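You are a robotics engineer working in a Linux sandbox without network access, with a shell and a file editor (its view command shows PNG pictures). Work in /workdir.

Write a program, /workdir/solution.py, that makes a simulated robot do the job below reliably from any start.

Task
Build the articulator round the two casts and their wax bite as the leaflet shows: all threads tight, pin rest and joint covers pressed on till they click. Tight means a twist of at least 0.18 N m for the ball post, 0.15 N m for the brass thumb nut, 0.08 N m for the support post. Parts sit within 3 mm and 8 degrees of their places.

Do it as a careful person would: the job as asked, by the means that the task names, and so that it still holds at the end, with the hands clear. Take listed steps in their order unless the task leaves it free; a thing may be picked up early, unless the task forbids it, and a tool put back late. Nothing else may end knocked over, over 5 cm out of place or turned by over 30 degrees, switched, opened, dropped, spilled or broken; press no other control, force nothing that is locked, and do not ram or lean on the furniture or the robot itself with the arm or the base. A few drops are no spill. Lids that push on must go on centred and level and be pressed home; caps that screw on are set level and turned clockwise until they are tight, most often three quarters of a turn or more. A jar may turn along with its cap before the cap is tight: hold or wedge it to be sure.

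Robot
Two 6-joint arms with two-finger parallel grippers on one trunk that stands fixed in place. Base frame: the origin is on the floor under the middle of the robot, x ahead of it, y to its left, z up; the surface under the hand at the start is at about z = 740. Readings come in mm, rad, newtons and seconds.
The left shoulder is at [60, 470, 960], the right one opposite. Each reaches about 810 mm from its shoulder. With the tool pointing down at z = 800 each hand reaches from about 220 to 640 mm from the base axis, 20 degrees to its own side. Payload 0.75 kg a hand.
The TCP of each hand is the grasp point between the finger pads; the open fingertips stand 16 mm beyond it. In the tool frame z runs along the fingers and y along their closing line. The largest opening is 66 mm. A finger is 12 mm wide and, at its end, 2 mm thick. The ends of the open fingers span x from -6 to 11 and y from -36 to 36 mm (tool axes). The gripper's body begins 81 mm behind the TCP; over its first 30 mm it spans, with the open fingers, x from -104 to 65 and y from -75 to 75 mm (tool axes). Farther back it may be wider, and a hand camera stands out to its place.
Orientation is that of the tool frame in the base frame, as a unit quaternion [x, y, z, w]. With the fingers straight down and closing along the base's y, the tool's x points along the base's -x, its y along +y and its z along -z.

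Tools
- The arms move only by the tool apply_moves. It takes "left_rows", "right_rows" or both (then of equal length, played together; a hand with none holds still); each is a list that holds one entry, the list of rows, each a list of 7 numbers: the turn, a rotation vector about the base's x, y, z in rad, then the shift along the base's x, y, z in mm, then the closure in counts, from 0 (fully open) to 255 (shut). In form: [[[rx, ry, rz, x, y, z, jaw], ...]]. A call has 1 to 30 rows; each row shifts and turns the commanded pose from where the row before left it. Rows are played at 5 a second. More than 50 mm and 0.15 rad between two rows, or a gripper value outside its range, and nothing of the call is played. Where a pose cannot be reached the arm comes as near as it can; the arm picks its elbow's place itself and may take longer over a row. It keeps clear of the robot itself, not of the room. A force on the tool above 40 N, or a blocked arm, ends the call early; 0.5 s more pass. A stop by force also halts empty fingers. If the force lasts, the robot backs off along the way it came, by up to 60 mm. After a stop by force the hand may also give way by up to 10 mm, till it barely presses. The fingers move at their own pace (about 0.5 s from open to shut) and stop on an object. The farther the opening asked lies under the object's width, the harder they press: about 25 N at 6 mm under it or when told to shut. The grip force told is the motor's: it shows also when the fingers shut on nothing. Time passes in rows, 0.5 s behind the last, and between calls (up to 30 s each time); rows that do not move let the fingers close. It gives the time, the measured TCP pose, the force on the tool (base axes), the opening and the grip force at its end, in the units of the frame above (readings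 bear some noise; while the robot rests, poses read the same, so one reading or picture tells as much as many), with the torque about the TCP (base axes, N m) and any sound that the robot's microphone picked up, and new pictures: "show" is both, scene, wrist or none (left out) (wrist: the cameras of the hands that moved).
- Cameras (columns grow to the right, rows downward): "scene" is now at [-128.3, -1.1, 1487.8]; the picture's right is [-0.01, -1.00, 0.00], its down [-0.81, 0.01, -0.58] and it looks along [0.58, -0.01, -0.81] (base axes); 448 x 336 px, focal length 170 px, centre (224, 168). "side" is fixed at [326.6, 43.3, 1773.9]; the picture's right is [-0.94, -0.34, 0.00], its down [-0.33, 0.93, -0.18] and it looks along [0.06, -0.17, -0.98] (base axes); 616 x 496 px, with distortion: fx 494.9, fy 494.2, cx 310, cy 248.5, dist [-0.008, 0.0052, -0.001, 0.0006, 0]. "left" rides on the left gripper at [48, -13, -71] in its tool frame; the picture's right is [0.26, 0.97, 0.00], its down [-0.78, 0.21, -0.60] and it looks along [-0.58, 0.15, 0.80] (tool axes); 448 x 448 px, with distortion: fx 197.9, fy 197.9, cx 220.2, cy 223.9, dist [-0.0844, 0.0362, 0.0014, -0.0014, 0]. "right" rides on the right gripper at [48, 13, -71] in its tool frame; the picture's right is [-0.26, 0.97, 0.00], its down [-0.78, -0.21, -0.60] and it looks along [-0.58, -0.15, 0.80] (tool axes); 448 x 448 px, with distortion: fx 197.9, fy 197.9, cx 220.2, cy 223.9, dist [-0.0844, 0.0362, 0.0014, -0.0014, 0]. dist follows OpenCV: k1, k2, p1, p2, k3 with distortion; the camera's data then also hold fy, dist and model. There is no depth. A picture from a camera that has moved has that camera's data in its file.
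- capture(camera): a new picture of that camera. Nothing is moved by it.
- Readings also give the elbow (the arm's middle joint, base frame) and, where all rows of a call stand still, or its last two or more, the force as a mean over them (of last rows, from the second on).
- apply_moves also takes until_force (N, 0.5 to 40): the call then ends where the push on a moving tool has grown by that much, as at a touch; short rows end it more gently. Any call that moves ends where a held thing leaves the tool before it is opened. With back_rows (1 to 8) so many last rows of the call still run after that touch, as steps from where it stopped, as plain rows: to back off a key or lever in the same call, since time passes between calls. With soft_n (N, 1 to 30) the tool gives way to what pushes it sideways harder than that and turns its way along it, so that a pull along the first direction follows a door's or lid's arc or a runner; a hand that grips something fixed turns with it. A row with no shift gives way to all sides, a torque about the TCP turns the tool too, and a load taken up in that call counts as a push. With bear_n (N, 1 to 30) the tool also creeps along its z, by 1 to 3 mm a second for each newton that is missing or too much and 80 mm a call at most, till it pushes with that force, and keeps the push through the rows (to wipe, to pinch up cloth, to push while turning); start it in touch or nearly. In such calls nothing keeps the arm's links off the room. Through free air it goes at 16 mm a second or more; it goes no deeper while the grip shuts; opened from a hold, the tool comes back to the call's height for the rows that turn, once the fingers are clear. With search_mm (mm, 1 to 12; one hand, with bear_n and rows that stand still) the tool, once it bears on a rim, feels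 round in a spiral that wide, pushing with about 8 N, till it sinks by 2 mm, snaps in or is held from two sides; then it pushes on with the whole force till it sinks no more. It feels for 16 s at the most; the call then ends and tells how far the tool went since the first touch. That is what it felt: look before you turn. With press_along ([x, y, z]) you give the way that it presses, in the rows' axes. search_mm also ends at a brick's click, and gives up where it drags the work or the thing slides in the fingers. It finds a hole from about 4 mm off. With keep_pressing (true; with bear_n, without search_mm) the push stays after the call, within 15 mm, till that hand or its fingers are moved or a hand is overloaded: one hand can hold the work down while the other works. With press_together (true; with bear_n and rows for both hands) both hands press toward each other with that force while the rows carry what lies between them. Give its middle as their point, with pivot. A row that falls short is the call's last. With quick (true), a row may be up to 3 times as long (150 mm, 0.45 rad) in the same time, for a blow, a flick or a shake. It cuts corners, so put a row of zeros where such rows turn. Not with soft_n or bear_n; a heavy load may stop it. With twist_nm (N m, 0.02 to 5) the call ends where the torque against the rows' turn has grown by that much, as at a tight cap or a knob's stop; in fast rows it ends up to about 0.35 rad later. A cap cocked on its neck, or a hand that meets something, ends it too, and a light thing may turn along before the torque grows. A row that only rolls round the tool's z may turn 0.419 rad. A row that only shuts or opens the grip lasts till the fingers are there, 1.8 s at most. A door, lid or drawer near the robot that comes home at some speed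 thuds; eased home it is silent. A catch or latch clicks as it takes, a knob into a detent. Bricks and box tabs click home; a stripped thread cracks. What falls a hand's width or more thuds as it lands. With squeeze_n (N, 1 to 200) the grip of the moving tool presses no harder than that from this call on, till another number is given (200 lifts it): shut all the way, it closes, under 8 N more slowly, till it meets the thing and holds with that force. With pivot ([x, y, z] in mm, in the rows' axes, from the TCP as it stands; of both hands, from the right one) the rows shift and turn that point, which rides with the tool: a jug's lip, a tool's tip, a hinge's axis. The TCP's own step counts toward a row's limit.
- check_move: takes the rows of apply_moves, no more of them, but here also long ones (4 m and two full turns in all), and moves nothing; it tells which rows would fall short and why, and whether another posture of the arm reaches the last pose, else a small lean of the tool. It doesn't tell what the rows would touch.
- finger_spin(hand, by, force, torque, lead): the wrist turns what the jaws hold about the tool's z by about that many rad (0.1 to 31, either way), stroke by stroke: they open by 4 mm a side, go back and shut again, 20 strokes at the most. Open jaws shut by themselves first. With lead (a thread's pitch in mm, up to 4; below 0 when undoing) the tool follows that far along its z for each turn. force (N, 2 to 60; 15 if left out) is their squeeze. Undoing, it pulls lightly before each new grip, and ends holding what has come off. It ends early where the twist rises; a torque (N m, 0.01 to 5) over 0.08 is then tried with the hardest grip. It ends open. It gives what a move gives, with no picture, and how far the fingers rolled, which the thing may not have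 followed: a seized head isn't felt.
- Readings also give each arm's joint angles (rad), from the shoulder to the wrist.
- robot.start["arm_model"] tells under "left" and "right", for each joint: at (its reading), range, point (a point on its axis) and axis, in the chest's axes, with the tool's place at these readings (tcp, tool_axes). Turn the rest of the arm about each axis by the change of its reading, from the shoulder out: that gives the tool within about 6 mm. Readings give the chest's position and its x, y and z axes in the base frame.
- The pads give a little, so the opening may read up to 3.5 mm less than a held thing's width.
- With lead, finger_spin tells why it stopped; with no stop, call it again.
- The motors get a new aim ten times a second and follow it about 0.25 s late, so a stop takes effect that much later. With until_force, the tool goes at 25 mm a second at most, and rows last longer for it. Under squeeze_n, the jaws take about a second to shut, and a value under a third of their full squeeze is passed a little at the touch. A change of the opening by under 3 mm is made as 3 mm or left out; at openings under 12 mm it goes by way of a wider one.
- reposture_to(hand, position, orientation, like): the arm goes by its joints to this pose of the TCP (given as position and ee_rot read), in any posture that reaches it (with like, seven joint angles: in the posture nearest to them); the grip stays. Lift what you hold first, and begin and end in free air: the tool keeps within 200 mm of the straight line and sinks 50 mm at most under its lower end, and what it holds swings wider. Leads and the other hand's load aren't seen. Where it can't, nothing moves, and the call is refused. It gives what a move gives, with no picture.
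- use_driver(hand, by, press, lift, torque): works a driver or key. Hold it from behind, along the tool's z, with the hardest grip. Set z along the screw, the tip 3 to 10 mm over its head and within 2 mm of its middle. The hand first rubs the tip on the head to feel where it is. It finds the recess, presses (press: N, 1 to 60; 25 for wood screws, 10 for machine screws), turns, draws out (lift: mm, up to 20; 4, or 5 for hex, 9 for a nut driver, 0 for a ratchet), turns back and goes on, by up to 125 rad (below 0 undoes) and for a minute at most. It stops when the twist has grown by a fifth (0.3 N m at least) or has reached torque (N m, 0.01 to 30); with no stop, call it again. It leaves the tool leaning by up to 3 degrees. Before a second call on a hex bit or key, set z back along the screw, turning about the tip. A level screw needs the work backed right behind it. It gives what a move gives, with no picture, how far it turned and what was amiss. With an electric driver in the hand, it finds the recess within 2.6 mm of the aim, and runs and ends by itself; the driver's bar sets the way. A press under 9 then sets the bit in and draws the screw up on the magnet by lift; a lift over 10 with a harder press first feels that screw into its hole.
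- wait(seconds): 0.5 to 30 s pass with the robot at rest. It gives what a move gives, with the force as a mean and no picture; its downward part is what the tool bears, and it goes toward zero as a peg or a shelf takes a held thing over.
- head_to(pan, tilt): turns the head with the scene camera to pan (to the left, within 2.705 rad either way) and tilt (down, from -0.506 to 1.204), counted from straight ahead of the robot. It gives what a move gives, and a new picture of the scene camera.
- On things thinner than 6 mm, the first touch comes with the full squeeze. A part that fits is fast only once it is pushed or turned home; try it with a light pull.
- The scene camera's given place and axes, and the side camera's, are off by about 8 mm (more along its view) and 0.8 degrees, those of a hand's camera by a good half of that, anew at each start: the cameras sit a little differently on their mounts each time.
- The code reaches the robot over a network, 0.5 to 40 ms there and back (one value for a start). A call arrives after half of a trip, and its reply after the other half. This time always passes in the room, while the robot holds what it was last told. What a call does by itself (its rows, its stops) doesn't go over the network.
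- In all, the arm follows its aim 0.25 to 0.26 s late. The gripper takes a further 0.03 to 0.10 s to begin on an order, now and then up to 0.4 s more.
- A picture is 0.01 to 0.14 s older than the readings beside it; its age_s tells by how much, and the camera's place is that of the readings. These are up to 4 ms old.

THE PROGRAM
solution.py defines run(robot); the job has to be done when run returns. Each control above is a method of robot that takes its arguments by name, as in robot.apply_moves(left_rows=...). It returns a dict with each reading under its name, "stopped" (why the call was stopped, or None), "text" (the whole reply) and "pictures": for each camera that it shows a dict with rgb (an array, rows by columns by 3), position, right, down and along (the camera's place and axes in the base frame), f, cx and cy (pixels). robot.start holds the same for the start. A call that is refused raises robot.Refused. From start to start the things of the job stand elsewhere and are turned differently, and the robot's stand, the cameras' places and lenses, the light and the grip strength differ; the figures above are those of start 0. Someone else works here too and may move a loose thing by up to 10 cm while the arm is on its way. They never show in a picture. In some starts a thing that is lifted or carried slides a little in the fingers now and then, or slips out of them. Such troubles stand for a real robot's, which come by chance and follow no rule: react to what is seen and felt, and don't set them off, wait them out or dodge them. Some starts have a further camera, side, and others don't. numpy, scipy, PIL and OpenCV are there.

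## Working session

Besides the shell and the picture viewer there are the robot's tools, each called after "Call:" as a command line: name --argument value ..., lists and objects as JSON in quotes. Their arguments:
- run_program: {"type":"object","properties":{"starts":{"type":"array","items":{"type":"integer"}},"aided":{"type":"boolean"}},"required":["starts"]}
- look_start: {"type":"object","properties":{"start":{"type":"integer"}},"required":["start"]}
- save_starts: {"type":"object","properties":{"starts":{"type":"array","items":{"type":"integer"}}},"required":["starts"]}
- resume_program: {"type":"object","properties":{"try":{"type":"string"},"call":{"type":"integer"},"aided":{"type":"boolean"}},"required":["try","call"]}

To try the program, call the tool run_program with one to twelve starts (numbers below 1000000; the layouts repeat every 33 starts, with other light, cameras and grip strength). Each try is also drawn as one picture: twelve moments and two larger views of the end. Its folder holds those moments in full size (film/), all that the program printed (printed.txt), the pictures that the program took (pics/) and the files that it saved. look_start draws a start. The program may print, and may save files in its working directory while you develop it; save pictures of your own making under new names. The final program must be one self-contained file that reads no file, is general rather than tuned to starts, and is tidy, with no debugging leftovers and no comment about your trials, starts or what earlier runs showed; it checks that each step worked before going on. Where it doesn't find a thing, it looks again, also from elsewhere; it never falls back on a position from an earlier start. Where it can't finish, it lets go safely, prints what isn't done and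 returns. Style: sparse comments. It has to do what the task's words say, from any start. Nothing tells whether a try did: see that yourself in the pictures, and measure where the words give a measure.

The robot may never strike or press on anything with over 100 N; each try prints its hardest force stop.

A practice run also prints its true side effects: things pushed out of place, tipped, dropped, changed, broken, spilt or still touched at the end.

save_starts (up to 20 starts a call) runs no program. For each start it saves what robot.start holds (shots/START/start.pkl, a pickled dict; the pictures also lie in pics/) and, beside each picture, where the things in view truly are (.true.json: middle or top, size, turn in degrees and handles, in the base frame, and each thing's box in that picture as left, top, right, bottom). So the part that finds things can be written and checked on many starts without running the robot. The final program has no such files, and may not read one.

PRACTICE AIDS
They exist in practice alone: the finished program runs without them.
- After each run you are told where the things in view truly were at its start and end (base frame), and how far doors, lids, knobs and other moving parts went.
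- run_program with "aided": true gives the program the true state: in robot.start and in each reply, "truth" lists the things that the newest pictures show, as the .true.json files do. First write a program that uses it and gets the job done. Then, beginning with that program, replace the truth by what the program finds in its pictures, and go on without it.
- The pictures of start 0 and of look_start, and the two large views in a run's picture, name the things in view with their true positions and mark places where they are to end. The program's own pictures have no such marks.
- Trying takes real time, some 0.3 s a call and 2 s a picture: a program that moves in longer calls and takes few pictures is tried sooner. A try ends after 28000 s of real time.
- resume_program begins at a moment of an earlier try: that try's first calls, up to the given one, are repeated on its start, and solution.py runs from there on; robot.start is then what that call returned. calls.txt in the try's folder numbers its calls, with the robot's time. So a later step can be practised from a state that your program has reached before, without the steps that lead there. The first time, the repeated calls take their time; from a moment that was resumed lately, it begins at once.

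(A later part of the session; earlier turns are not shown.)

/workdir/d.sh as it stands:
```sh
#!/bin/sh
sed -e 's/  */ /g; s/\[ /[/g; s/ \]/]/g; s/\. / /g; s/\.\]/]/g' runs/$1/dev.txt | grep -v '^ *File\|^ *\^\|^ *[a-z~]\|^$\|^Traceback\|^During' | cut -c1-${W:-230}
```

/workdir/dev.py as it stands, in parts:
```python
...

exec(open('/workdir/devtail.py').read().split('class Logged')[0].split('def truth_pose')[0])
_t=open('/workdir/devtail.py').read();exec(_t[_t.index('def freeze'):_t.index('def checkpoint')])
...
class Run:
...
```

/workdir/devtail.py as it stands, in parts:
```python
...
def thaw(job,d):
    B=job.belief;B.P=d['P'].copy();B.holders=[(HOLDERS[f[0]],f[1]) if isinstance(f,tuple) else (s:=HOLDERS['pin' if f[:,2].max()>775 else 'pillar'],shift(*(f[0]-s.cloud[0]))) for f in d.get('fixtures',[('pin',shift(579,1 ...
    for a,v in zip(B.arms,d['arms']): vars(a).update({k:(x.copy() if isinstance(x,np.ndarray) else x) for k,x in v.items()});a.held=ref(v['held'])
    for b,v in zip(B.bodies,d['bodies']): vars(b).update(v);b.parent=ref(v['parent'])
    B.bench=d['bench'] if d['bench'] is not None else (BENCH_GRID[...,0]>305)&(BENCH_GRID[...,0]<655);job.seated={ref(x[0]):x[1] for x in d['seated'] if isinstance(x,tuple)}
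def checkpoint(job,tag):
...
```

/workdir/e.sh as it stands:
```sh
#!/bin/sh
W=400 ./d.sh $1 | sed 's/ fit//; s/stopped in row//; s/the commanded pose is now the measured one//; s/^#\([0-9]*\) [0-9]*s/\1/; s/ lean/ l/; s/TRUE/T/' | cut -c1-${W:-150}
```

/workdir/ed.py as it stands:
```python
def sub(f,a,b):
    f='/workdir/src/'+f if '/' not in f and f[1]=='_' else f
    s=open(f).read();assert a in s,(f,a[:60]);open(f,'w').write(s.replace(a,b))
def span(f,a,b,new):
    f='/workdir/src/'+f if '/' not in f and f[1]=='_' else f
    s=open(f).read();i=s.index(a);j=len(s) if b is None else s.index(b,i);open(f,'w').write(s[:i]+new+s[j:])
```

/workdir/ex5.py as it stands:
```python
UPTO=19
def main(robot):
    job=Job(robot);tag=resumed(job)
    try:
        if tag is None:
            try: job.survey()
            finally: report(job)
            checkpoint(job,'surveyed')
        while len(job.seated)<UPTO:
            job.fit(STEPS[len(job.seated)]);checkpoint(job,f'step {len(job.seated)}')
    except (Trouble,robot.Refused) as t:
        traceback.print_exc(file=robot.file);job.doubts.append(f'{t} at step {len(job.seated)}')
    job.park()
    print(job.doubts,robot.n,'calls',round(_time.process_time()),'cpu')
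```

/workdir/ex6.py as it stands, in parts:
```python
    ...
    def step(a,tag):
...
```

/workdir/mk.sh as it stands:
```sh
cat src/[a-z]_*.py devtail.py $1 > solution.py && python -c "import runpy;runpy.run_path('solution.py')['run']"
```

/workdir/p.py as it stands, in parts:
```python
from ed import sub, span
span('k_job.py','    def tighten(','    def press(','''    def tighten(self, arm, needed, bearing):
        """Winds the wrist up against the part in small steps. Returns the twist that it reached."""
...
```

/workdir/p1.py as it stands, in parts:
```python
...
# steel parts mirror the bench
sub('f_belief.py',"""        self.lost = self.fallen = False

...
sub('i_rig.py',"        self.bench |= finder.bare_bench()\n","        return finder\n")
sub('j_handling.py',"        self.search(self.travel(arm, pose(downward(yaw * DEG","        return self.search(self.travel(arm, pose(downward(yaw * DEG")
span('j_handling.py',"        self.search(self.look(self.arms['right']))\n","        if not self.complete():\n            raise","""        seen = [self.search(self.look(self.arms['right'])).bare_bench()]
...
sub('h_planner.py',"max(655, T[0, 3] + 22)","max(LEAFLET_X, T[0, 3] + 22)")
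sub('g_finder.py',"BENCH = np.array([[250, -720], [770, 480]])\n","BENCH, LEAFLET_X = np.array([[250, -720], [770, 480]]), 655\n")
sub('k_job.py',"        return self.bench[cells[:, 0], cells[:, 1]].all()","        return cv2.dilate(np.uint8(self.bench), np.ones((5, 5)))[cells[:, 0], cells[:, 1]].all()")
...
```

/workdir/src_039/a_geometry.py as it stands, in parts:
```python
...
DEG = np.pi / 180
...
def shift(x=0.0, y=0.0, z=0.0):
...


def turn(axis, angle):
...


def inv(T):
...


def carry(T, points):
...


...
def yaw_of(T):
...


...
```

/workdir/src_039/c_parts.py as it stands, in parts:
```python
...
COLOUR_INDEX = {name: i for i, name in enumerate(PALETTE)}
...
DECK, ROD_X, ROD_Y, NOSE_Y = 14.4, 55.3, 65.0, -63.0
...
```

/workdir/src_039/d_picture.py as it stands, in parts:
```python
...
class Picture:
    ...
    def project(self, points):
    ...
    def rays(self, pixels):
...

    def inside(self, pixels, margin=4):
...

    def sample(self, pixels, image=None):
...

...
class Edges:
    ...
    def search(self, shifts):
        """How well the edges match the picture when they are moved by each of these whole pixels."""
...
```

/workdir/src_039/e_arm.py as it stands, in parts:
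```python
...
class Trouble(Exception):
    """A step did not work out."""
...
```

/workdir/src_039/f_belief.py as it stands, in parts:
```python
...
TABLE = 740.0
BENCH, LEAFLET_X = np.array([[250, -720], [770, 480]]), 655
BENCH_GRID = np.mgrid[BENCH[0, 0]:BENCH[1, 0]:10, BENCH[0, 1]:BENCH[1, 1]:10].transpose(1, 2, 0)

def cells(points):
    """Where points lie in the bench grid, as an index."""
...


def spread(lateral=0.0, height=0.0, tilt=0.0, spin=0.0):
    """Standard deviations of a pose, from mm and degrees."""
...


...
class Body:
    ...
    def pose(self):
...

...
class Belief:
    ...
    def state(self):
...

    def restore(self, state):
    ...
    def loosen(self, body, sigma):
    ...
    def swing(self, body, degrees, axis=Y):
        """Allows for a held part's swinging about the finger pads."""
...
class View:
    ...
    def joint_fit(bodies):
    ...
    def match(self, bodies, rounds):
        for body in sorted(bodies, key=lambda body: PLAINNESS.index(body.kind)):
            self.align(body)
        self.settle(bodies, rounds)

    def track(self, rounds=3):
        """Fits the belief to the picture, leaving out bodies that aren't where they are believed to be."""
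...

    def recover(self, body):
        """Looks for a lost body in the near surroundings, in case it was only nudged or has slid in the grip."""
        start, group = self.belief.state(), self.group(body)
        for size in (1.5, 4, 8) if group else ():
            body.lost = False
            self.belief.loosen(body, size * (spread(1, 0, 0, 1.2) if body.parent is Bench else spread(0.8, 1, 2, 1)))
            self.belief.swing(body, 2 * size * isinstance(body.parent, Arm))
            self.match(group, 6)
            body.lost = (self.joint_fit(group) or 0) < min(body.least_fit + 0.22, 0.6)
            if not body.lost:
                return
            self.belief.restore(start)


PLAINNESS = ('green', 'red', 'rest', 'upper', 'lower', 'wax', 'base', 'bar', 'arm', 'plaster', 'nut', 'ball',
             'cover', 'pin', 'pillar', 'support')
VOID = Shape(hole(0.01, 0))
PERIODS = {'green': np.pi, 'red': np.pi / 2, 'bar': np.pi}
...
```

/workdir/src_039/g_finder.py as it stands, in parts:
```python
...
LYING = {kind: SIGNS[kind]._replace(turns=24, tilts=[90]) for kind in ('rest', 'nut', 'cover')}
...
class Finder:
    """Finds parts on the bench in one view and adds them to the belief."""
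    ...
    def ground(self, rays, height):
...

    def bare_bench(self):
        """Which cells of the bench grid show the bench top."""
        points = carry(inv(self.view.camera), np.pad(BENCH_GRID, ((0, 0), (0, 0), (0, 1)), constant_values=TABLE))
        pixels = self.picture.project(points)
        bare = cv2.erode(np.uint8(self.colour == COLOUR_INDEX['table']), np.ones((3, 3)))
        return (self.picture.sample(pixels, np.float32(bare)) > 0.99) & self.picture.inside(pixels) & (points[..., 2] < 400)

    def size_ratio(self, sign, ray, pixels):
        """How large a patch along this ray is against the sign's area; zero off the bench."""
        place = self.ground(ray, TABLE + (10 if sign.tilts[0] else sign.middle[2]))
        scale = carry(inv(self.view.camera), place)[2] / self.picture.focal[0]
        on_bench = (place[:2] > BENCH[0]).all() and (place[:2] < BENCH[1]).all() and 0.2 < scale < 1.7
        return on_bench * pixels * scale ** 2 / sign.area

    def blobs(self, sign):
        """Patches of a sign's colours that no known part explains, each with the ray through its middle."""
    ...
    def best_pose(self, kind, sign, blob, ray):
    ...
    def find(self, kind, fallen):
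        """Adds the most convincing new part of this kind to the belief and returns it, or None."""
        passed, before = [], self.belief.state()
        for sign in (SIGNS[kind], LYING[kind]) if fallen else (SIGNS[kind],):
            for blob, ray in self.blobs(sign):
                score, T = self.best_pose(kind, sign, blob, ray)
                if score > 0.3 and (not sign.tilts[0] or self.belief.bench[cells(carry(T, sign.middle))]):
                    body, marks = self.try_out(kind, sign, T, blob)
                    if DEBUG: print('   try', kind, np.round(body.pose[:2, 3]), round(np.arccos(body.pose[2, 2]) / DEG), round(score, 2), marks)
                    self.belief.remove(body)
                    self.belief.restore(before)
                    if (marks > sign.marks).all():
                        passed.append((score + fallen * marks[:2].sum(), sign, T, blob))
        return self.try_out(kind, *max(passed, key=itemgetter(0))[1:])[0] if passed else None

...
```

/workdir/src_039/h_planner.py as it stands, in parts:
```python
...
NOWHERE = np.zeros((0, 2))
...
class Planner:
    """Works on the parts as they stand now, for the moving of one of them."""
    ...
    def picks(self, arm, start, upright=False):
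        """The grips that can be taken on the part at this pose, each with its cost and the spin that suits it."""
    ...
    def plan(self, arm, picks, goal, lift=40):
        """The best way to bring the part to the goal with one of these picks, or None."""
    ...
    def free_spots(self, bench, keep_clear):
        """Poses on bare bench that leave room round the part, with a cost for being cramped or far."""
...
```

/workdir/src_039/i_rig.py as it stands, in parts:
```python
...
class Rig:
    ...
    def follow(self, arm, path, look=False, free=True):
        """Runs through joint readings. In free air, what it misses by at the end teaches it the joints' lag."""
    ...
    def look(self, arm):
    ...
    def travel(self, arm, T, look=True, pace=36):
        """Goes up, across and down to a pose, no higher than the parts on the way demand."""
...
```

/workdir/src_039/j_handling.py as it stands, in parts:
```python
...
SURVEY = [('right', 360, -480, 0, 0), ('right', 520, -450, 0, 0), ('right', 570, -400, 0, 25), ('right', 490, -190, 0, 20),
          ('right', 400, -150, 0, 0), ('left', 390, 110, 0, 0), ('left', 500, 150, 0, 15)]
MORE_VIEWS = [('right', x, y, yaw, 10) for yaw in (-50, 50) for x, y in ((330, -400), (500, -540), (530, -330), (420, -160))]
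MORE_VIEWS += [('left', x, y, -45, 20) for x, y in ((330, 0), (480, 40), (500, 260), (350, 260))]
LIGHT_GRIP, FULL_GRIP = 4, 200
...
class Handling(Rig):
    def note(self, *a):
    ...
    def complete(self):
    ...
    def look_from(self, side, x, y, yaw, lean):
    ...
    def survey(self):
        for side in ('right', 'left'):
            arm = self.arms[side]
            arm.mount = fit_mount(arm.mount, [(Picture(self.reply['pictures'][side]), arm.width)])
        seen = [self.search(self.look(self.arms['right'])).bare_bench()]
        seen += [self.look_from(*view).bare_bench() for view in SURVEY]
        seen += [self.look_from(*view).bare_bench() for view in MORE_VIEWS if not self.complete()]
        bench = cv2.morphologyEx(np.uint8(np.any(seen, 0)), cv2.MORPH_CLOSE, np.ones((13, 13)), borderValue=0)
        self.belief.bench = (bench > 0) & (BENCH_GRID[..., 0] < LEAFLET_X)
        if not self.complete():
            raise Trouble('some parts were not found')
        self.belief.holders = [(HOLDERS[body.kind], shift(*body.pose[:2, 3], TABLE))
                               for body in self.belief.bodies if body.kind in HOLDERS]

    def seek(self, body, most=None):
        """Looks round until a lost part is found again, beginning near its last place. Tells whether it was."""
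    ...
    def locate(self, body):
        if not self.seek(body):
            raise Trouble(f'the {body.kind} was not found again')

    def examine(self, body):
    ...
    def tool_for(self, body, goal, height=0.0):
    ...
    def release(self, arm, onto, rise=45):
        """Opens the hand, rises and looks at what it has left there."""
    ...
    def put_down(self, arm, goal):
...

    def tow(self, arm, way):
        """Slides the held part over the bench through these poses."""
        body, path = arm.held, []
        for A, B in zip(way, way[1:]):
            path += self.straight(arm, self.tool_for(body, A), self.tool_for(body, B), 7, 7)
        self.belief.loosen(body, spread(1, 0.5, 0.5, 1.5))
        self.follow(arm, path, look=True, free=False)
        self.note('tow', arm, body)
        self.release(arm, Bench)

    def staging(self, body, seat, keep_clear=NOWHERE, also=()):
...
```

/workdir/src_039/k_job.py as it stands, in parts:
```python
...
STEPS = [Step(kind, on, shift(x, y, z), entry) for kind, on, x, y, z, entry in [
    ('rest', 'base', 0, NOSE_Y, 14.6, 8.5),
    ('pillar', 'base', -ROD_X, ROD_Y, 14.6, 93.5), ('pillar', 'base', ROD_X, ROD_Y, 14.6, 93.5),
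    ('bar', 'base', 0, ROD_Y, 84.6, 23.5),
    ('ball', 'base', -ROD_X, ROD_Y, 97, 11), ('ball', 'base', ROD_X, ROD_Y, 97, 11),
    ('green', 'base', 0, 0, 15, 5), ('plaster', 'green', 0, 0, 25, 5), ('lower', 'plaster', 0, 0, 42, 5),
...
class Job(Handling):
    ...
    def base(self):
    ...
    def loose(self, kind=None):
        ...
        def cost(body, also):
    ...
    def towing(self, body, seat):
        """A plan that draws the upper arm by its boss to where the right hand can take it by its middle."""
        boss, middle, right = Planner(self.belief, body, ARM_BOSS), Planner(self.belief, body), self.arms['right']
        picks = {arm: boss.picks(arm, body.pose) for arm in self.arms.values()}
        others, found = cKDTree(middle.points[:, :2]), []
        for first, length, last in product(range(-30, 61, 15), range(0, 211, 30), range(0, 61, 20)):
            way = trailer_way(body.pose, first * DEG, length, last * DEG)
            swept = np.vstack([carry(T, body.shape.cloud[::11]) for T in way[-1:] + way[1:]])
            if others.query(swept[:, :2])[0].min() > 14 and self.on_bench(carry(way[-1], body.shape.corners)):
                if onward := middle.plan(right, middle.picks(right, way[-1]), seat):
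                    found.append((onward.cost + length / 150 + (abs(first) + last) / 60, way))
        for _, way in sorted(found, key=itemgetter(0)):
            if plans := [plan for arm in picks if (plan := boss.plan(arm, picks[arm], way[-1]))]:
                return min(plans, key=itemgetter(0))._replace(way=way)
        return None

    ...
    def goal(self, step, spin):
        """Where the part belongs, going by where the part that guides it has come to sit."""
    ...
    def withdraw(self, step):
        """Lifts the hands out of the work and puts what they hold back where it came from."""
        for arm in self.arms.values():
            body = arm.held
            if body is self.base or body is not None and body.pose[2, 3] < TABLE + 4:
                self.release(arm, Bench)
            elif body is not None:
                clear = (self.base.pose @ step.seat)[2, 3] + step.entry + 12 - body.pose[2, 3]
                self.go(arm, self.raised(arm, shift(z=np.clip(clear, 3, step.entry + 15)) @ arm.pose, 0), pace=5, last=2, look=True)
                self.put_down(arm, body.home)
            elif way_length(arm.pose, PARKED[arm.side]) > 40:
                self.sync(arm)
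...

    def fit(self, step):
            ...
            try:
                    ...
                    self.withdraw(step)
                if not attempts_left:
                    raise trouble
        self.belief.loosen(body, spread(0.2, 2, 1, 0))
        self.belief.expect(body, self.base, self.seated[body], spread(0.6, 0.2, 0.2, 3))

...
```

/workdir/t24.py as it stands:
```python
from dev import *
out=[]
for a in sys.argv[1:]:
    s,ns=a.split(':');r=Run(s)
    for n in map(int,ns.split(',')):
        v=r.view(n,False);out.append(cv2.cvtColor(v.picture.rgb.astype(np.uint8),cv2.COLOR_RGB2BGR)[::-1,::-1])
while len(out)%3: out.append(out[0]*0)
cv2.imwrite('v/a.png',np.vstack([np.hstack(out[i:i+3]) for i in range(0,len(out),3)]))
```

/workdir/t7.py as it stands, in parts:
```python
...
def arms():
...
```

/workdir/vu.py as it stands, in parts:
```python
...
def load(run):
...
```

View /workdir/v/a.png

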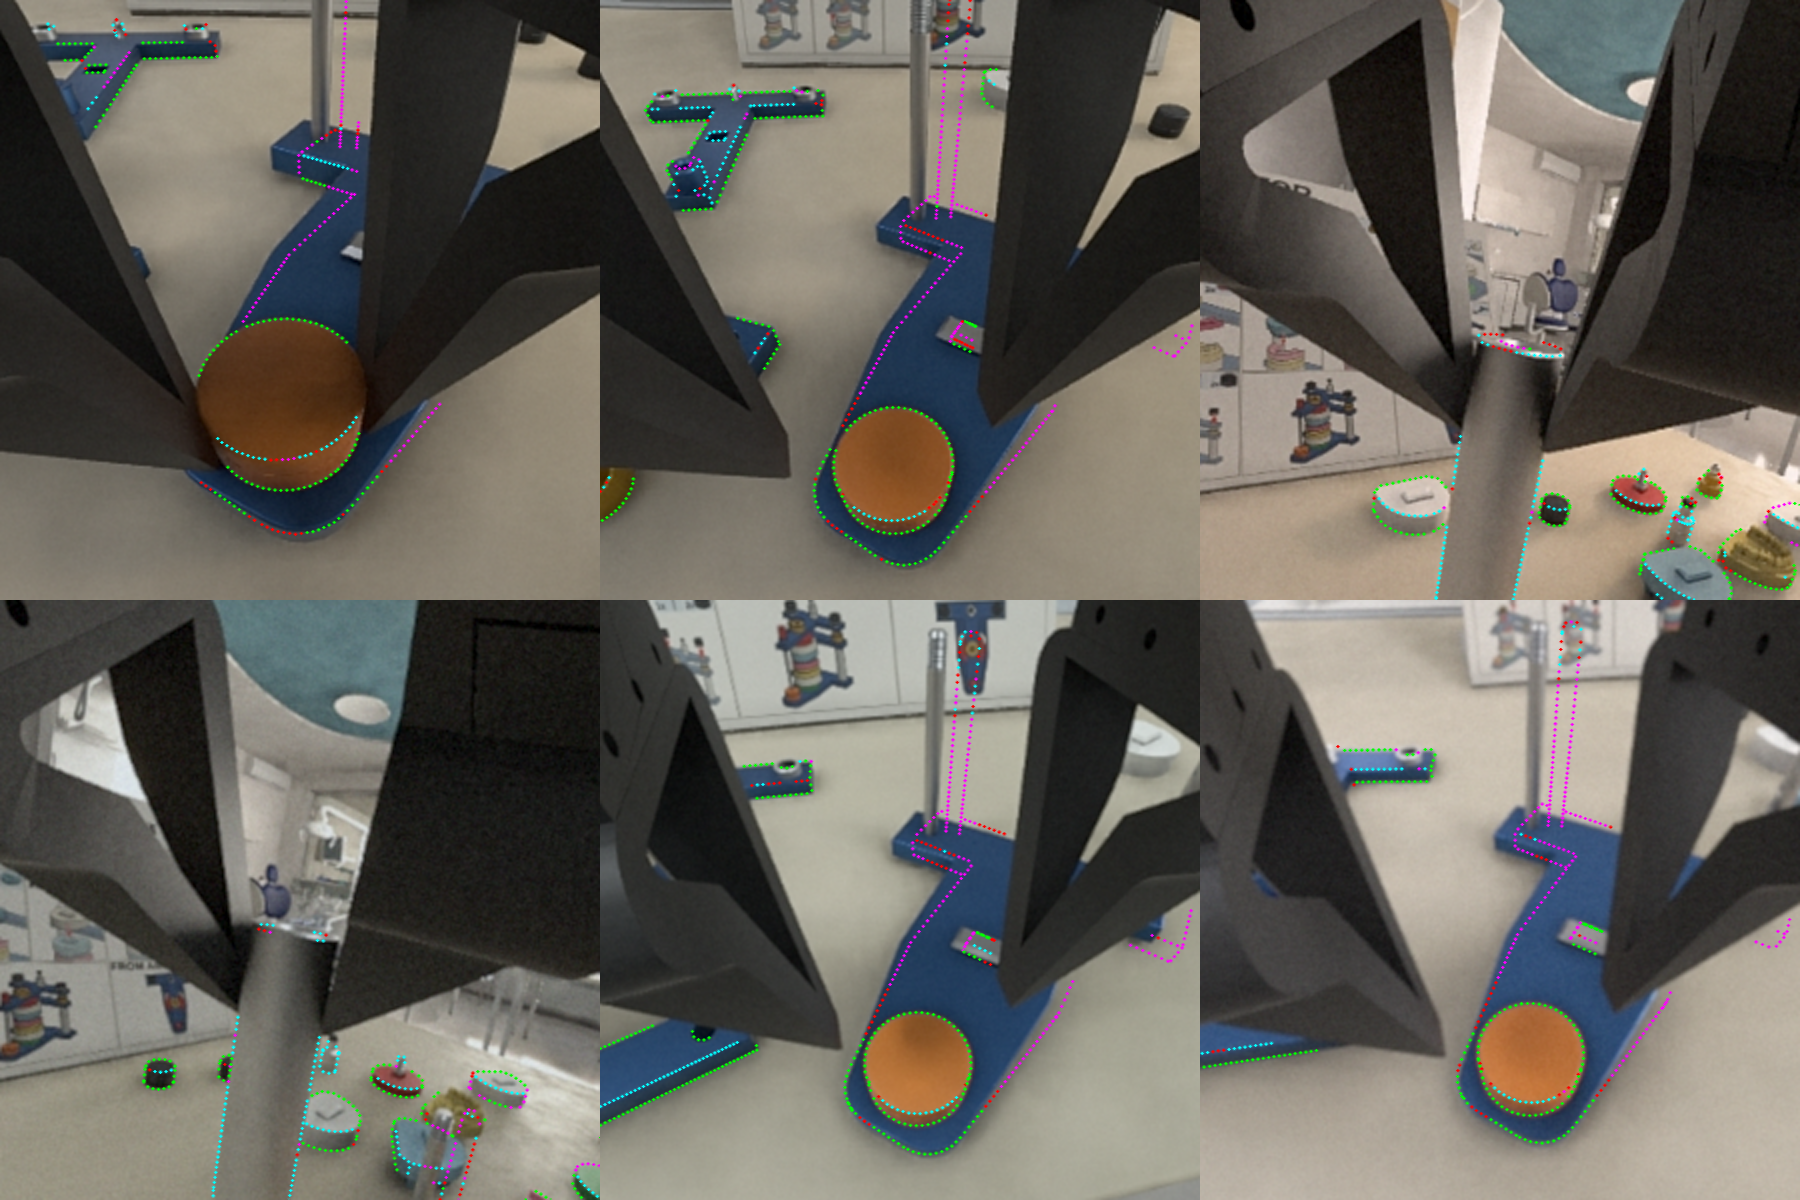

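```bash
cd /workdir; cat > p6.py <<'E'
from ed import sub, span
span('f_belief.py', "    def recover(self, body):", "\n\nPLAINNESS", '''    def recover(self, body):
        """Looks for a lost body in the near surroundings, in case it was only nudged or has slid in the grip."""
        start, group, towed = self.belief.state(), self.group(body), body.kind in ('base', 'arm')
        to_beat, best = min(body.least_fit + 0.22, 0.6), start
        for size, degrees in NUDGES + SWIVELS * towed if group else ():
            body.lost, body.local = False, body.local @ shift(y=NOSE_Y) @ turn(Z, degrees * DEG) @ shift(y=-NOSE_Y)
            self.belief.loosen(body, size * (spread(1, 0, 0, 1.2) if body.parent is Bench else spread(0.8, 1, 2, 1)))
            self.belief.swing(body, 2 * size * isinstance(body.parent, Arm))
            self.match(group, 6)
            if (fit := self.joint_fit(group) or 0) > to_beat:
                to_beat, best = fit + 0.05, self.belief.state()
            self.belief.restore(start)
            if best is not start and (to_beat > 0.85 or not towed):
                break
        self.belief.restore(best)
        body.lost = best is start
''')
sub('f_belief.py', "VOID = Shape", "NUDGES, SWIVELS = [(1.5, 0), (4, 0), (8, 0)], [(1.5, degrees) for degrees in (4, -4, 8, -8, 12, -12)]\nVOID = Shape")
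sub('j_handling.py', '''        self.belief.loosen(body, spread(1, 0.5, 0.5, 1.5))
        self.follow(arm, path, look=True, free=False)
        self.note('tow', arm, body)
        self.release(arm, Bench)
''', '''        self.belief.loosen(body, spread(1, 0.5, 0.5))
        self.belief.swing(body, 4, body.local[:3, 2])
        self.follow(arm, path, free=False)
        self.release(arm, Bench).recover(body)
        self.note('tow', arm, body)
''')
sub('k_job.py', '''            if plans := [plan for arm in picks if (plan := boss.plan(arm, picks[arm], way[-1]))]:
''', '''            plans = filter(None, (boss.plan(arm, picks[arm], way[-1]) for arm in picks))
            if plans := [plan for plan in plans if all(boss.cost(plan.arm, T @ plan.grip, 40) < np.inf for T in way)]:
''')
sub('k_job.py', "self.put_down(arm, body.home)", "self.put_down(arm, self.spare_place(arm))")
sub('k_job.py', '"""Lifts the hands out of the work and puts what they hold back where it came from."""', '"""Lifts the hands out of the work and puts down what they hold."""')
sub('j_handling.py', "    def tow(self, arm, way):", '''    def spare_place(self, arm):
        """Where to leave the held part: where it came from, but a pillar on the bench rather than on its narrow peg."""
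        body, planner = arm.held, Planner(self.belief, arm.held)
        for _, spot in planner.free_spots(self.belief.bench, NOWHERE) if body.kind == 'pillar' else ():
            if plan := planner.plan(arm, [(0, inv(body.local), np.eye(4))], spot):
                return spot @ plan.spin
        return body.home

    def tow(self, arm, way):''')
span('g_finder.py', "    def bare_bench(self):", "    def size_ratio", '''    def bench(self):
        """Which cells of the bench grid are bench top, going by this view and by what is known."""
        points = carry(inv(self.view.camera), np.pad(BENCH_GRID, ((0, 0), (0, 0), (0, 1)), constant_values=TABLE))
        pixels = self.picture.project(points)
        bare = cv2.erode(np.float32(self.colour == COLOUR_INDEX['table']), np.ones((3, 3)))
        seen = (self.picture.sample(pixels, bare) > 0.99) & self.picture.inside(pixels) & (points[..., 2] < 400)
        closed = cv2.morphologyEx(np.uint8(seen | self.belief.bench), cv2.MORPH_CLOSE, np.ones((13, 13)), borderValue=0)
        return (closed > 0) & (BENCH_GRID[..., 0] < LEAFLET_X)

''')
sub('g_finder.py', "self.belief.bench[cells(carry(T, sign.middle))]", "self.bench()[cells(carry(T, sign.middle))]")
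span('j_handling.py', "        seen = [self.search(", "        if not self.complete():\n            raise", '''        self.belief.bench = self.search(self.look(self.arms['right'])).bench()
        for view in SURVEY + MORE_VIEWS:
            if view in SURVEY or not self.complete():
                self.belief.bench = self.look_from(*view).bench()
''')
sub('j_handling.py', "(500, 260), (350, 260))]", "(500, 260), (350, 260), (430, 440))]")
sub('j_handling.py', '''        if not self.seek(body):
            raise''', '''        if not self.seek(body):
            body.fallen = body.kind in LYING
            raise''')
E
python p6.py; sh mk.sh ex5.py; cat t37.py; cat > t41.py <<'E'
from dev import *
for a in sys.argv[1:]:
    s,ns=a.split(':');r=Run(s)
    for n in map(int,ns.split(',')):
        v=r.view(n,False);b=v.job.base;v.track();f0=b.fit;y0=yaw_of(b.pose)/DEG;t=time.time();v.recover(b);t=time.time()-t;l=b.lost;v.track()
        print(s,n,round(f0,2),round(y0,1),'->',l,round(b.fit,2),b.pose[:2,3].round(1),round(yaw_of(b.pose)/DEG,1),round(t,1),'s')
E
python t41.py 039_start105:91,103,104,128 039_start104:96,108 039_start108:74,87 039_start114:90 039_start129:80,93
```

```text
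import dev
from dev import *
dev.DEBUG=True
kind=sys.argv[1]
for a in sys.argv[2:]:
    s,ns=a.split(':');r=Run(s)
    for n in map(int,ns.split(',')):
        v=r.view(n,True);j=v.job
        for b in j.loose(kind): b.lost=b.fallen=True
        print(n);t0=time.time();b=Finder(v).find(kind,True);print('  ->',b and (b.pose[:3,3],round(np.arccos(b.pose[2,2])/DEG)),round(time.time()-t0,1))
039_start105 91 0.37 -127.1 -> False 0.86 [ 376.4 -118.4] -121.7 0.1 s
039_start105 103 0.06 -127.1 -> False 0.92 [ 376.6 -118.2] -121.6 0.3 s
039_start105 104 0.23 -127.1 -> False 0.97 [ 376.2 -118.2] -121.3 0.3 s
039_start105 128 0.5 -121.5 -> False 0.89 [ 377.1 -118.5] -121.6 0.2 s
039_start104 96 0.41 -131.4 -> False 0.86 [ 382.3 -112. ] -126.2 0.1 s
039_start104 108 0.18 -131.4 -> False 0.86 [ 383.1 -112.6] -126.3 0.5 s
039_start108 74 0.36 -106.9 -> False 0.87 [ 381.2 -147.3] -100.4 0.3 s
039_start108 87 0.09 -106.9 -> False 0.79 [ 381.9 -147.5] -100.4 0.9 s
039_start114 90 0.45 -126.2 -> False 0.85 [ 371.8 -113.1] -121.7 0.1 s
039_start129 80 0.43 -123.1 -> False 0.91 [ 386.4 -107. ] -117.8 0.1 s
039_start129 93 0.27 -123.2 -> False 0.85 [ 387.3 -108.6] -118.2 0.3 s
```

```bash
cd /workdir; python - <<'E'
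from ed import sub
sub('k_job.py', """                if not attempts_left:
                    raise trouble
""", """                if not attempts_left:
                    raise trouble
                self.base.lost = True  # So it is looked at afresh from above.
""")
E
sh mk.sh ex5.py; python - <<'E'
from dev import *
r=Run('039_start105')
for l in r.L:
    n=l[0]
    if 349<=n<=389 and l[1]=='left':
        v=r.view(n,True);j=v.job
        b=Finder(v).find('pillar',True);print(n,v.arm.pose[:2,3].round(),b and (b.pose[:3,3].round(),round(np.arccos(b.pose[2,2])/DEG)))
E
grep CHECK runs/039_start119/dev.txt | tail -1
```

```text
349 [483. 189.] None
351 [498. 149.] None
353 [499. 259.] None
355 [390. 110.] None
357 [479.  40.] None
359 [349. 260.] None
361 [329.   1.] None
CHECKPOINT step 13 call 497
```

```bash
cd /workdir; python t37.py pillar 039_start105:351,353,359; python t24.py 039_start105:351,353,359
```

```text
351
   shine [-0.47 -0.28 -0.12] -0.33637905
   try pillar [532. 186.] 0 0.7 [0.87 0.82 1.   0.3  1.  ]
   shine [-0.47 -0.28 -0.12] -0.33637905
  -> (array([531.58, 185.74, 746.  ]), 0) 0.3
353
   shine [-0.89 -0.08 -0.02] -0.02209735
   try pillar [435. 147.] 0 0.36 [0.19 0.05 1.   0.97 0.83]
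   shine [-1.06 -0.01  0.09] -0.014714718
   try pillar [418.  -5.] 0 0.36 [0.17 0.   0.97 0.81 0.84]
   shine [-0.55 -0.31 -0.07] -0.31798506
   try pillar [531. 187.] 0 0.62 [0.71 0.77 1.   0.39 1.  ]
   shine [-0.6   0.04  0.06] 0.06334448
   try pillar [459.   7.] 0 0.34 [0.13 0.12 0.88 0.98 0.92]
   shine [-0.55 -0.31 -0.07] -0.31798506
  -> (array([531.32, 186.76, 746.  ]), 0) 0.4
359
  -> None 0.5
```

View /workdir/v/a.png

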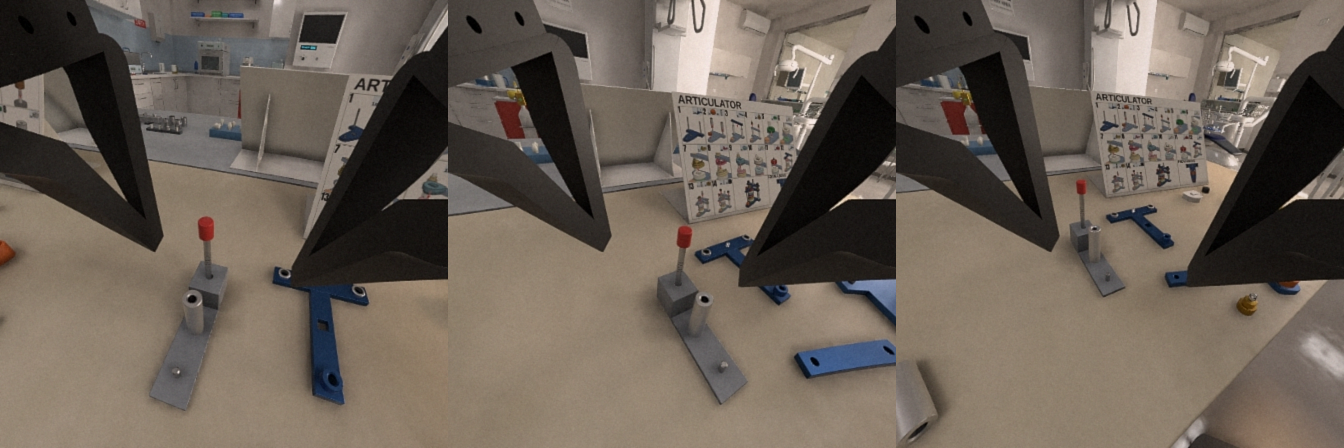

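```bash
cd /workdir; python - <<'E'
from ed import sub
sub('j_handling.py', "(500, 260), (350, 260), (430, 440))]", "(500, 260), (350, 260))] + [('left', 410, 360, 0, 0)]")
E
cat ex10.py ex11.py; sh mk.sh ex5.py
```

```text
CASES={'030_start44':(160,162),'030_start52':(381,383)}
def main(robot):
    job=Job(robot)
    if glob.glob(f'/workdir/runs/03[1-9]*/ck_{job.reply["time"]:.1f}_*.pkl'): resumed(job)
    else: restore(job,robot)
    go_on(job,robot)
def restore(job,robot):
    for run,(n,call) in CASES.items():
        log=pickle.load(open(f'/workdir/runs/{run}/log.pkl','rb'))
        if abs(log[call+1][2]['time']-job.reply['time'])<5: break
    h=open(f'/workdir/runs/{run}/looks.pkl','rb')
    while (l:=pickle.load(h))[0]<n: pass
    ck=pickle.load(open(glob.glob(f'/workdir/runs/{run}/ck_*')[0],'rb'))[1]
    thaw(job,{**l[2],'P':l[2]['P'].astype(float),'bench':ck['bench'],'fixtures':ck['fixtures']});robot.n=call+1
    for arm in job.arms.values():
        q=arm.q;arm.read(job.reply);job.belief.fade(arm,q);arm.command=None
    with suppress(Trouble): job.let_slip(job.arms[l[1]])
def go_on(job,robot):
    step=STEPS[len(job.seated)]
    try:
        job.withdraw(step);checkpoint(job,'dropped')
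        job.fit(step)
    except Trouble as t:
        traceback.print_exc(file=robot.file);job.doubts.append(str(t))
    print(job.doubts,robot.n,'calls',round(_time.process_time()),'cpu')
def go_on(job,robot):
    step=STEPS[len(job.seated)];res=[]
    try:
        job.withdraw(step);checkpoint(job,'dropped')
        job.fit(step);checkpoint(job,'fitted')
    except Trouble as t:
        traceback.print_exc(file=robot.file);job.doubts.append(str(t))
    for kind,tilts in (('lower',[(0,),(-88,-80),(0,),(-160,-150)]),('upper',[(0,),(-88,-75),(0,),(-150,-135)])):
        body=job.part(kind);n=robot.n
        try:
            for tilt in tilts:
                def choose():
                    R=Righting(job.belief,body);P={a:R.picks(a,body.pose) for a in job.belief.arms};return R.first_of(P,tilt,R.roomy_places()) if tilt[0] else R.roomier(P,R.roomy_places())
                body.fallen=True;plan=job.pick(body,choose,lift=45)
                if not plan: raise Trouble('no plan')
                job.put_down(plan.arm,plan.way[-1]);job.examine(body)
            checkpoint(job,'flipped');n=robot.n
            job.stand_up(body);job.note('STOOD',None,body);res.append((kind,robot.n-n))
        except Trouble as t:
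            traceback.print_exc(file=robot.file);res.append((kind,str(t)))
            with suppress(Trouble): job.withdraw(STEPS[0])
    print(job.doubts,res,robot.n,'calls',round(_time.process_time()),'cpu')
CASES={'030_start37':126,'027_start6':110}
def main(robot):
    job=Job(robot)
    for run,n in CASES.items():
        log=pickle.load(open(f'/workdir/runs/{run}/log.pkl','rb'))
        if abs(log[n][2]['time']-job.reply['time'])<5: break
    h=open(f'/workdir/runs/{run}/looks.pkl','rb')
    while (l:=pickle.load(h))[0]<n: pass
    ck=pickle.load(open(glob.glob(f'/workdir/runs/{run}/ck_*')[0],'rb'))[1]
    thaw(job,{**l[2],'P':l[2]['P'].astype(float),'bench':None,'fixtures':ck['fixtures']});robot.n=n
    job.heard={'pop'}
    try:
        job.look(job.arms['right']);job.release(job.arms['right'],Bench);job.locate(job.base);job.place_base()
    except Trouble as t:
        traceback.print_exc(file=robot.file);job.doubts.append(str(t))
    print(job.doubts,robot.n,'calls',round(_time.process_time()),'cpu')
```

Call:
resume_program --try "039_start119" --call 497

```text
start 119: the program ran to its end; ended at 1886 s after 310 calls; force stops 0; side effects: none; picture: runs/040_start119/film.png
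truly, at the start (base frame, mm): articulator base middle [517.0, -197.0, 794.0], turned -85.0 degrees; pillar middle [528.0, 185.0, 781.0], turned -90.0 degrees; pillar middle [476.0, 185.0, 781.0], turned -90.0 degrees; cross bar middle [429.0, 15.0, 746.0], turned -61.0 degrees; green mounting plate middle [323.0, -411.0, 747.0], turned -90.0 degrees; plaster block middle [560.0, -334.0, 751.0], turned -89.0 degrees; lower cast middle [475.0, -415.0, 752.0], turned -90.0 degrees; wax bite middle [389.0, -330.0, 745.0], turned -94.0 degrees; upper cast middle [463.0, -338.0, 754.0], turned -95.0 degrees; plaster block middle [491.0, -531.0, 751.0], turned -98.0 degrees; red mounting plate middle [629.0, -448.0, 756.0], turned -73.0 degrees; upper arm middle [582.0, 40.0, 751.0], turned -83.0 degrees; guide pin middle [579.0, 186.0, 812.0], turned -90.0 degrees; ball post middle [347.0, -91.0, 758.0], turned -56.0 degrees; ball post middle [352.0, -148.0, 758.0], turned -90.0 degrees; pin rest middle [315.0, -245.0, 748.0], turned -89.0 degrees
truly, at the end (base frame, mm): articulator base middle [360.0, -101.0, 794.0], turned -133.0 degrees; pillar middle [370.0, -186.0, 790.0], turned -167.0 degrees; pillar middle [445.0, -107.0, 790.0], turned -164.0 degrees; cross bar middle [408.0, -147.0, 831.0], turned 46.0 degrees; green mounting plate middle [361.0, -103.0, 762.0], turned -134.0 degrees; plaster block middle [360.0, -104.0, 844.0], turned -135.0 degrees; lower cast middle [361.0, -104.0, 794.0], turned -135.0 degrees; wax bite middle [358.0, -101.0, 807.0], turned -135.0 degrees; upper cast middle [361.0, -104.0, 823.0], turned -135.0 degrees; plaster block middle [361.0, -103.0, 776.0], turned -134.0 degrees; red mounting plate middle [360.0, -104.0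, 866.0], turned 46.0 degrees; upper arm middle [361.0, -104.0, 871.0], turned -133.0 degrees; guide pin middle [316.0, -61.0, 837.0], turned -125.0 degrees; ball post middle [446.0, -107.0, 855.0], turned -61.0 degrees; ball post middle [370.0, -187.0, 855.0], turned -90.0 degrees; pin rest middle [316.0, -60.0, 763.0], turned -138.0 degrees
[] 807 calls 37 cpu
```

```bash
cd /workdir; python sum.py 040; cat > ex12.py <<'E'
def main(robot):
    job=Job(robot);run,n='039_start105',349
    h=open(f'/workdir/runs/{run}/looks.pkl','rb')
    while (l:=pickle.load(h))[0]<n: pass
    ck=pickle.load(open(glob.glob(f'/workdir/runs/{run}/ck_*')[0],'rb'))[1]
    thaw(job,{**l[2],'P':l[2]['P'].astype(float),'bench':ck['bench'],'fixtures':ck['fixtures']});robot.n=n
    insert=job.insert;k=[0]
    def once(arm,step,spin):
        k[0]+=1
        if k[0]==1:
            job.travel(arm, job.tool_for(arm.held, job.goal(step, spin), step.entry + 18));raise Trouble('forced')
        insert(arm,step,spin)
    job.insert=once
    try:
        job.look(job.arms['left']);job.base.lost=True
        job.fit(STEPS[1]);job.fit(STEPS[2]);job.fit(STEPS[3])
    except Trouble as t:
        traceback.print_exc(file=robot.file);job.doubts.append(str(t))
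    print(job.doubts,robot.n,'calls',round(_time.process_time()),'cpu')
E
sh mk.sh ex12.py
```

```text
Traceback (most recent call last):
  File "/workdir/sum.py", line 6, in <module>
    *[f'{n}:sits {k} lost' for n,k in re.findall(r'#(\d+) \d+s sits (\w+).*True',t)][:4],*[f'{n}:exam{k}' for n,k in re.findall(r'#(\d+) \d+s examined (\w+)',t)][:4],*re.findall(r'#(\d+).*(thud|crack|force)',t)[:3],re.search(r'missing (.*)',t)[1].replace('[] []',''))
                                                                                                                                                                                                                       ~~~~~~~~~~~~~~~~~~~~~~~~~~~~^^^
TypeError: 'NoneType' object is not subscriptable
```

Call:
resume_program --try "039_start105" --call 349

```text
start 105: the program ran to its end; ended at 1530 s after 246 calls; force stops 0; side effects: none; picture: runs/041_start105/film.png
truly, at the start (base frame, mm): articulator base middle [481.0, -137.0, 794.0], turned -95.0 degrees; pillar middle [528.0, 185.0, 781.0], turned -90.0 degrees; pillar middle [476.0, 185.0, 781.0], turned -90.0 degrees; cross bar middle [405.0, 30.0, 746.0], turned -111.0 degrees; green mounting plate middle [340.0, -409.0, 747.0], turned -61.0 degrees; plaster block middle [647.0, -207.0, 751.0], turned -92.0 degrees; lower cast middle [452.0, -428.0, 752.0], turned -88.0 degrees; wax bite middle [376.0, -320.0, 745.0], turned -90.0 degrees; upper cast middle [470.0, -329.0, 754.0], turned -108.0 degrees; plaster block middle [442.0, -529.0, 751.0], turned -104.0 degrees; red mounting plate middle [571.0, -422.0, 756.0], turned -83.0 degrees; upper arm middle [576.0, 29.0, 751.0], turned -90.0 degrees; guide pin middle [579.0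, 186.0, 812.0], turned -90.0 degrees; ball post middle [314.0, -96.0, 758.0], turned -82.0 degrees; ball post middle [335.0, -171.0, 758.0], turned -104.0 degrees; pin rest middle [336.0, -245.0, 748.0], turned -95.0 degrees
truly, at the end (base frame, mm): articulator base middle [375.0, -119.0, 794.0], turned -120.0 degrees; pillar middle [528.0, 185.0, 781.0], turned -90.0 degrees; pillar middle [433.0, 417.0, 750.0], turned 114.0 degrees; cross bar middle [405.0, 30.0, 746.0], turned -111.0 degrees; green mounting plate middle [340.0, -409.0, 747.0], turned -61.0 degrees; plaster block middle [647.0, -207.0, 751.0], turned -92.0 degrees; lower cast middle [452.0, -428.0, 752.0], turned -88.0 degrees; wax bite middle [376.0, -320.0, 745.0], turned -90.0 degrees; upper cast middle [470.0, -329.0, 754.0], turned -108.0 degrees; plaster block middle [442.0, -529.0, 751.0], turned -104.0 degrees; red mounting plate middle [571.0, -422.0, 756.0], turned -83.0 degrees; upper arm middle [576.0, 29.0, 751.0], turned -90.0 degrees; guide pin middle [579.0, 186.0, 812.0], turned -90.0 degrees; ball post middle [329.0, 18.0, 758.0], turned -81.0 degrees; ball post middle [536.0, -518.0, 758.0], turned -164.0 degrees; pin rest middle [323.0, -88.0, 763.0], turned -150.0 degrees
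['the pillar was not found again'] 595 calls 68 cpu
```

```bash
cd /workdir; W=150 ./e.sh 041_start105 | grep -v " aim \| in \| over " | head -60
```

```text
397 TROUBLE pillar None W[497 186.2 757.4] y-94.7 t2.5 the pillar was not found again
446 TROUBLE pillar None W[496.6 186.5 757.4] y-94.7 t2.5 the pillar was not found again
495 TROUBLE pillar None W[496.4 186.6 757.4] y-94.7 t2.4 the pillar was not found again
544 TROUBLE pillar None W[496 186.7 757.3] y-94.7 t2.5 the pillar was not found again
593 TROUBLE pillar None W[495.6 186.8 757] y-94.6 t2.5 the pillar was not found again
<run_path>.Trouble: the pillar was not found again
```

```bash
cd /workdir; python - <<'E'
from dev import *
r=Run('041_start105')
for l in r.L:
    n=l[0]
    if 398<=n<=446 and l[1]=='left':
        v=r.view(n,False);print(n,v.arm.pose[:2,3].round(),[(b.lost,b.fallen) for b in v.job.loose('pillar')])
E
```

```text
406 [500. 150.] [(True, True), (np.False_, False)]
408 [500. 260.] [(True, True), (np.False_, False)]
410 [390. 110.] [(True, True), (np.False_, False)]
412 [482.  40.] [(True, True), (np.False_, False)]
414 [349. 259.] [(True, True), (np.False_, False)]
416 [411. 361.] [(True, True), (np.False_, False)]
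418 [330.  -0.] [(True, True), (np.False_, False)]
```

```bash
cd /workdir; python t37.py pillar 041_start105:416; python t24.py 041_start105:414,416
```

```text
416
  -> None 0.3
```

View /workdir/v/a.png

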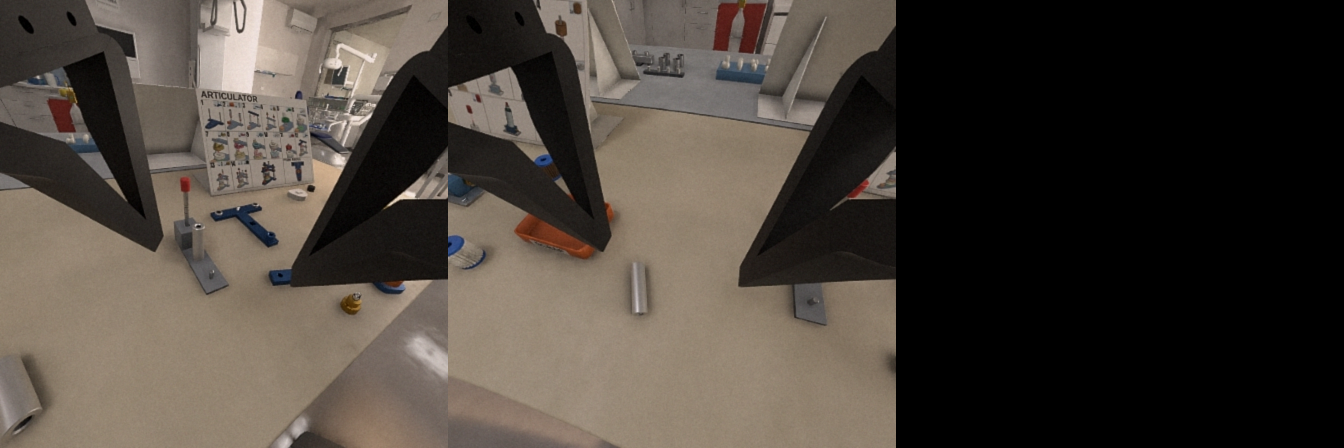

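```bash
cd /workdir; python - <<'E'
from dev import *
r=Run('041_start105');v=r.view(416,True);f=Finder(v);sign=LYING['pillar']
mask=np.isin(f.colour,[COLOUR_INDEX[n] for n in sign.colours]).astype(np.uint8)
mask = cv2.morphologyEx(mask, cv2.MORPH_OPEN, np.ones((2, 2)))
_, labels, stats, centres = cv2.connectedComponentsWithStats(mask)
for k in np.flatnonzero(stats[1:,4]>=12)+1:
    ray=f.picture.rays(centres[k])[0];s=f.size_ratio(sign,ray,stats[k,4])
    if s>0: print(f.ground(ray,750).round(),stats[k,4],round(s,2))
for blob,ray in f.blobs(sign):
    sc,T=f.best_pose('pillar',sign,blob,ray);print(sc,T[:3,3],f.bench()[cells(carry(T,sign.middle))])
a=np.hstack([cv2.cvtColor(v.picture.rgb.astype(np.uint8),cv2.COLOR_RGB2BGR),np.dstack([mask*255]*3)])[::-1,::-1]
cv2.imwrite('v/a.png',a)
E
grep -n "COLOURS\|COLOUR_SPREADS" -A7 src/b_solids.py | head -40; sed -n 1,45p src/d_picture.py
```

```text
[288. 394. 750.] 41 0.03
[478. 190. 750.] 1077 1.53
[440. 421. 750.] 558 0.88
0.6176578905068192 [406.89 404.7  750.03] False


# ---------------------------------------------------------------- pictures and their edges

def log_colour(rgb):
    """Log brightness, red over green and blue over green."""
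    L = np.log(np.maximum(rgb, 0) + 8.0)
    return np.stack([np.log(np.maximum(rgb, 0).mean(-1) + 8.0), L[..., 0] - L[..., 1], L[..., 2] - L[..., 1]], -1)


class Picture:
    def __init__(self, data):
        self.rgb = np.asarray(data['rgb'], np.float32)
        self.focal = np.array([data['f'], data.get('fy', data['f'])], float)
        self.centre = np.array([data['cx'], data['cy']], float)
        self.dist = np.array(data.get('dist', np.zeros(5)), float)
        self.size = np.array(self.rgb.shape[1::-1])
        self.soft = log_colour(cv2.GaussianBlur(self.rgb, (0, 0), 0.9)).astype(np.float32)

    def project(self, points):
        depth = np.maximum(points[..., 2], 1e-3)
        x, y = np.clip(points[..., 0] / depth, -2.5, 2.5), np.clip(points[..., 1] / depth, -2.5, 2.5)
        k1, k2, p1, p2, k3 = self.dist
        r = x * x + y * y
        bent = np.stack([x * k + 2 * p1 * x * y + p2 * (r + 2 * x * x),
                         y * k + p1 * (r + 2 * y * y) + 2 * p2 * x * y], -1)
        return np.where(points[..., 2:] > 5, bent * self.focal + self.centre, -1e3)

    def rays(self, pixels):
        flat = ((np.asarray(pixels, float) - self.centre) / self.focal).reshape(-1, 1, 2)
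        if not len(flat):
            return np.zeros((0, 3))
        xy = cv2.undistortPointsIter(flat, np.eye(3), self.dist, None, None, (3, 15, 1e-8))[:, 0]
        return np.c_[xy, np.ones(len(xy))]

    def inside(self, pixels, margin=4):
        return ((pixels > margin) & (pixels < self.size - 1 - margin)).all(-1)

    def sample(self, pixels, image=None):
        image = self.rgb if image is None else image
        at = [pixels[..., 1], pixels[..., 0]]
        if image.ndim == 2:
            return map_coordinates(image, at, order=1, mode='nearest')
        return np.stack([map_coordinates(image[..., c], at, order=1, mode='nearest') for c in range(3)], -1)
```

View /workdir/v/a.png

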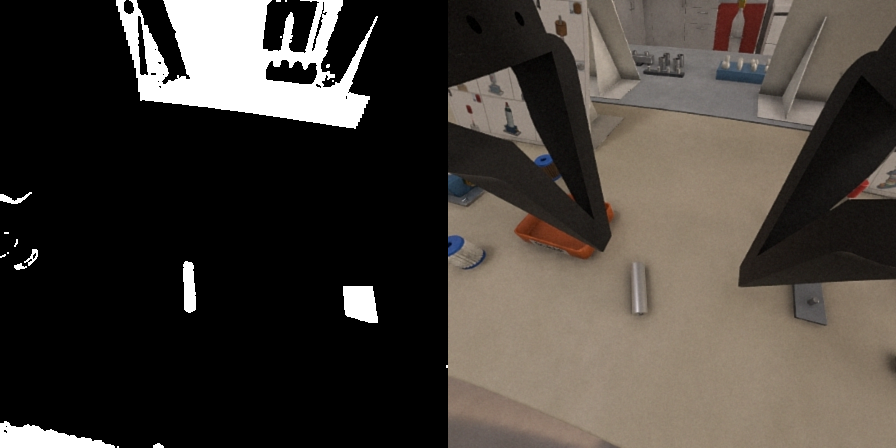

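```bash
cd /workdir; python - <<'E'
from ed import sub
sub('f_belief.py', "BENCH[0, 1]:BENCH[1, 1]:10]", "BENCH[0, 1]:BENCH[1, 1] + 60:10]")
sub('/workdir/devtail.py', "B.bench=d['bench'] if", "B.bench=np.pad(d['bench'],((0,0),(0,BENCH_GRID.shape[1]-d['bench'].shape[1]))) if")
E
sh mk.sh ex12.py
```

```text
(no output)
```

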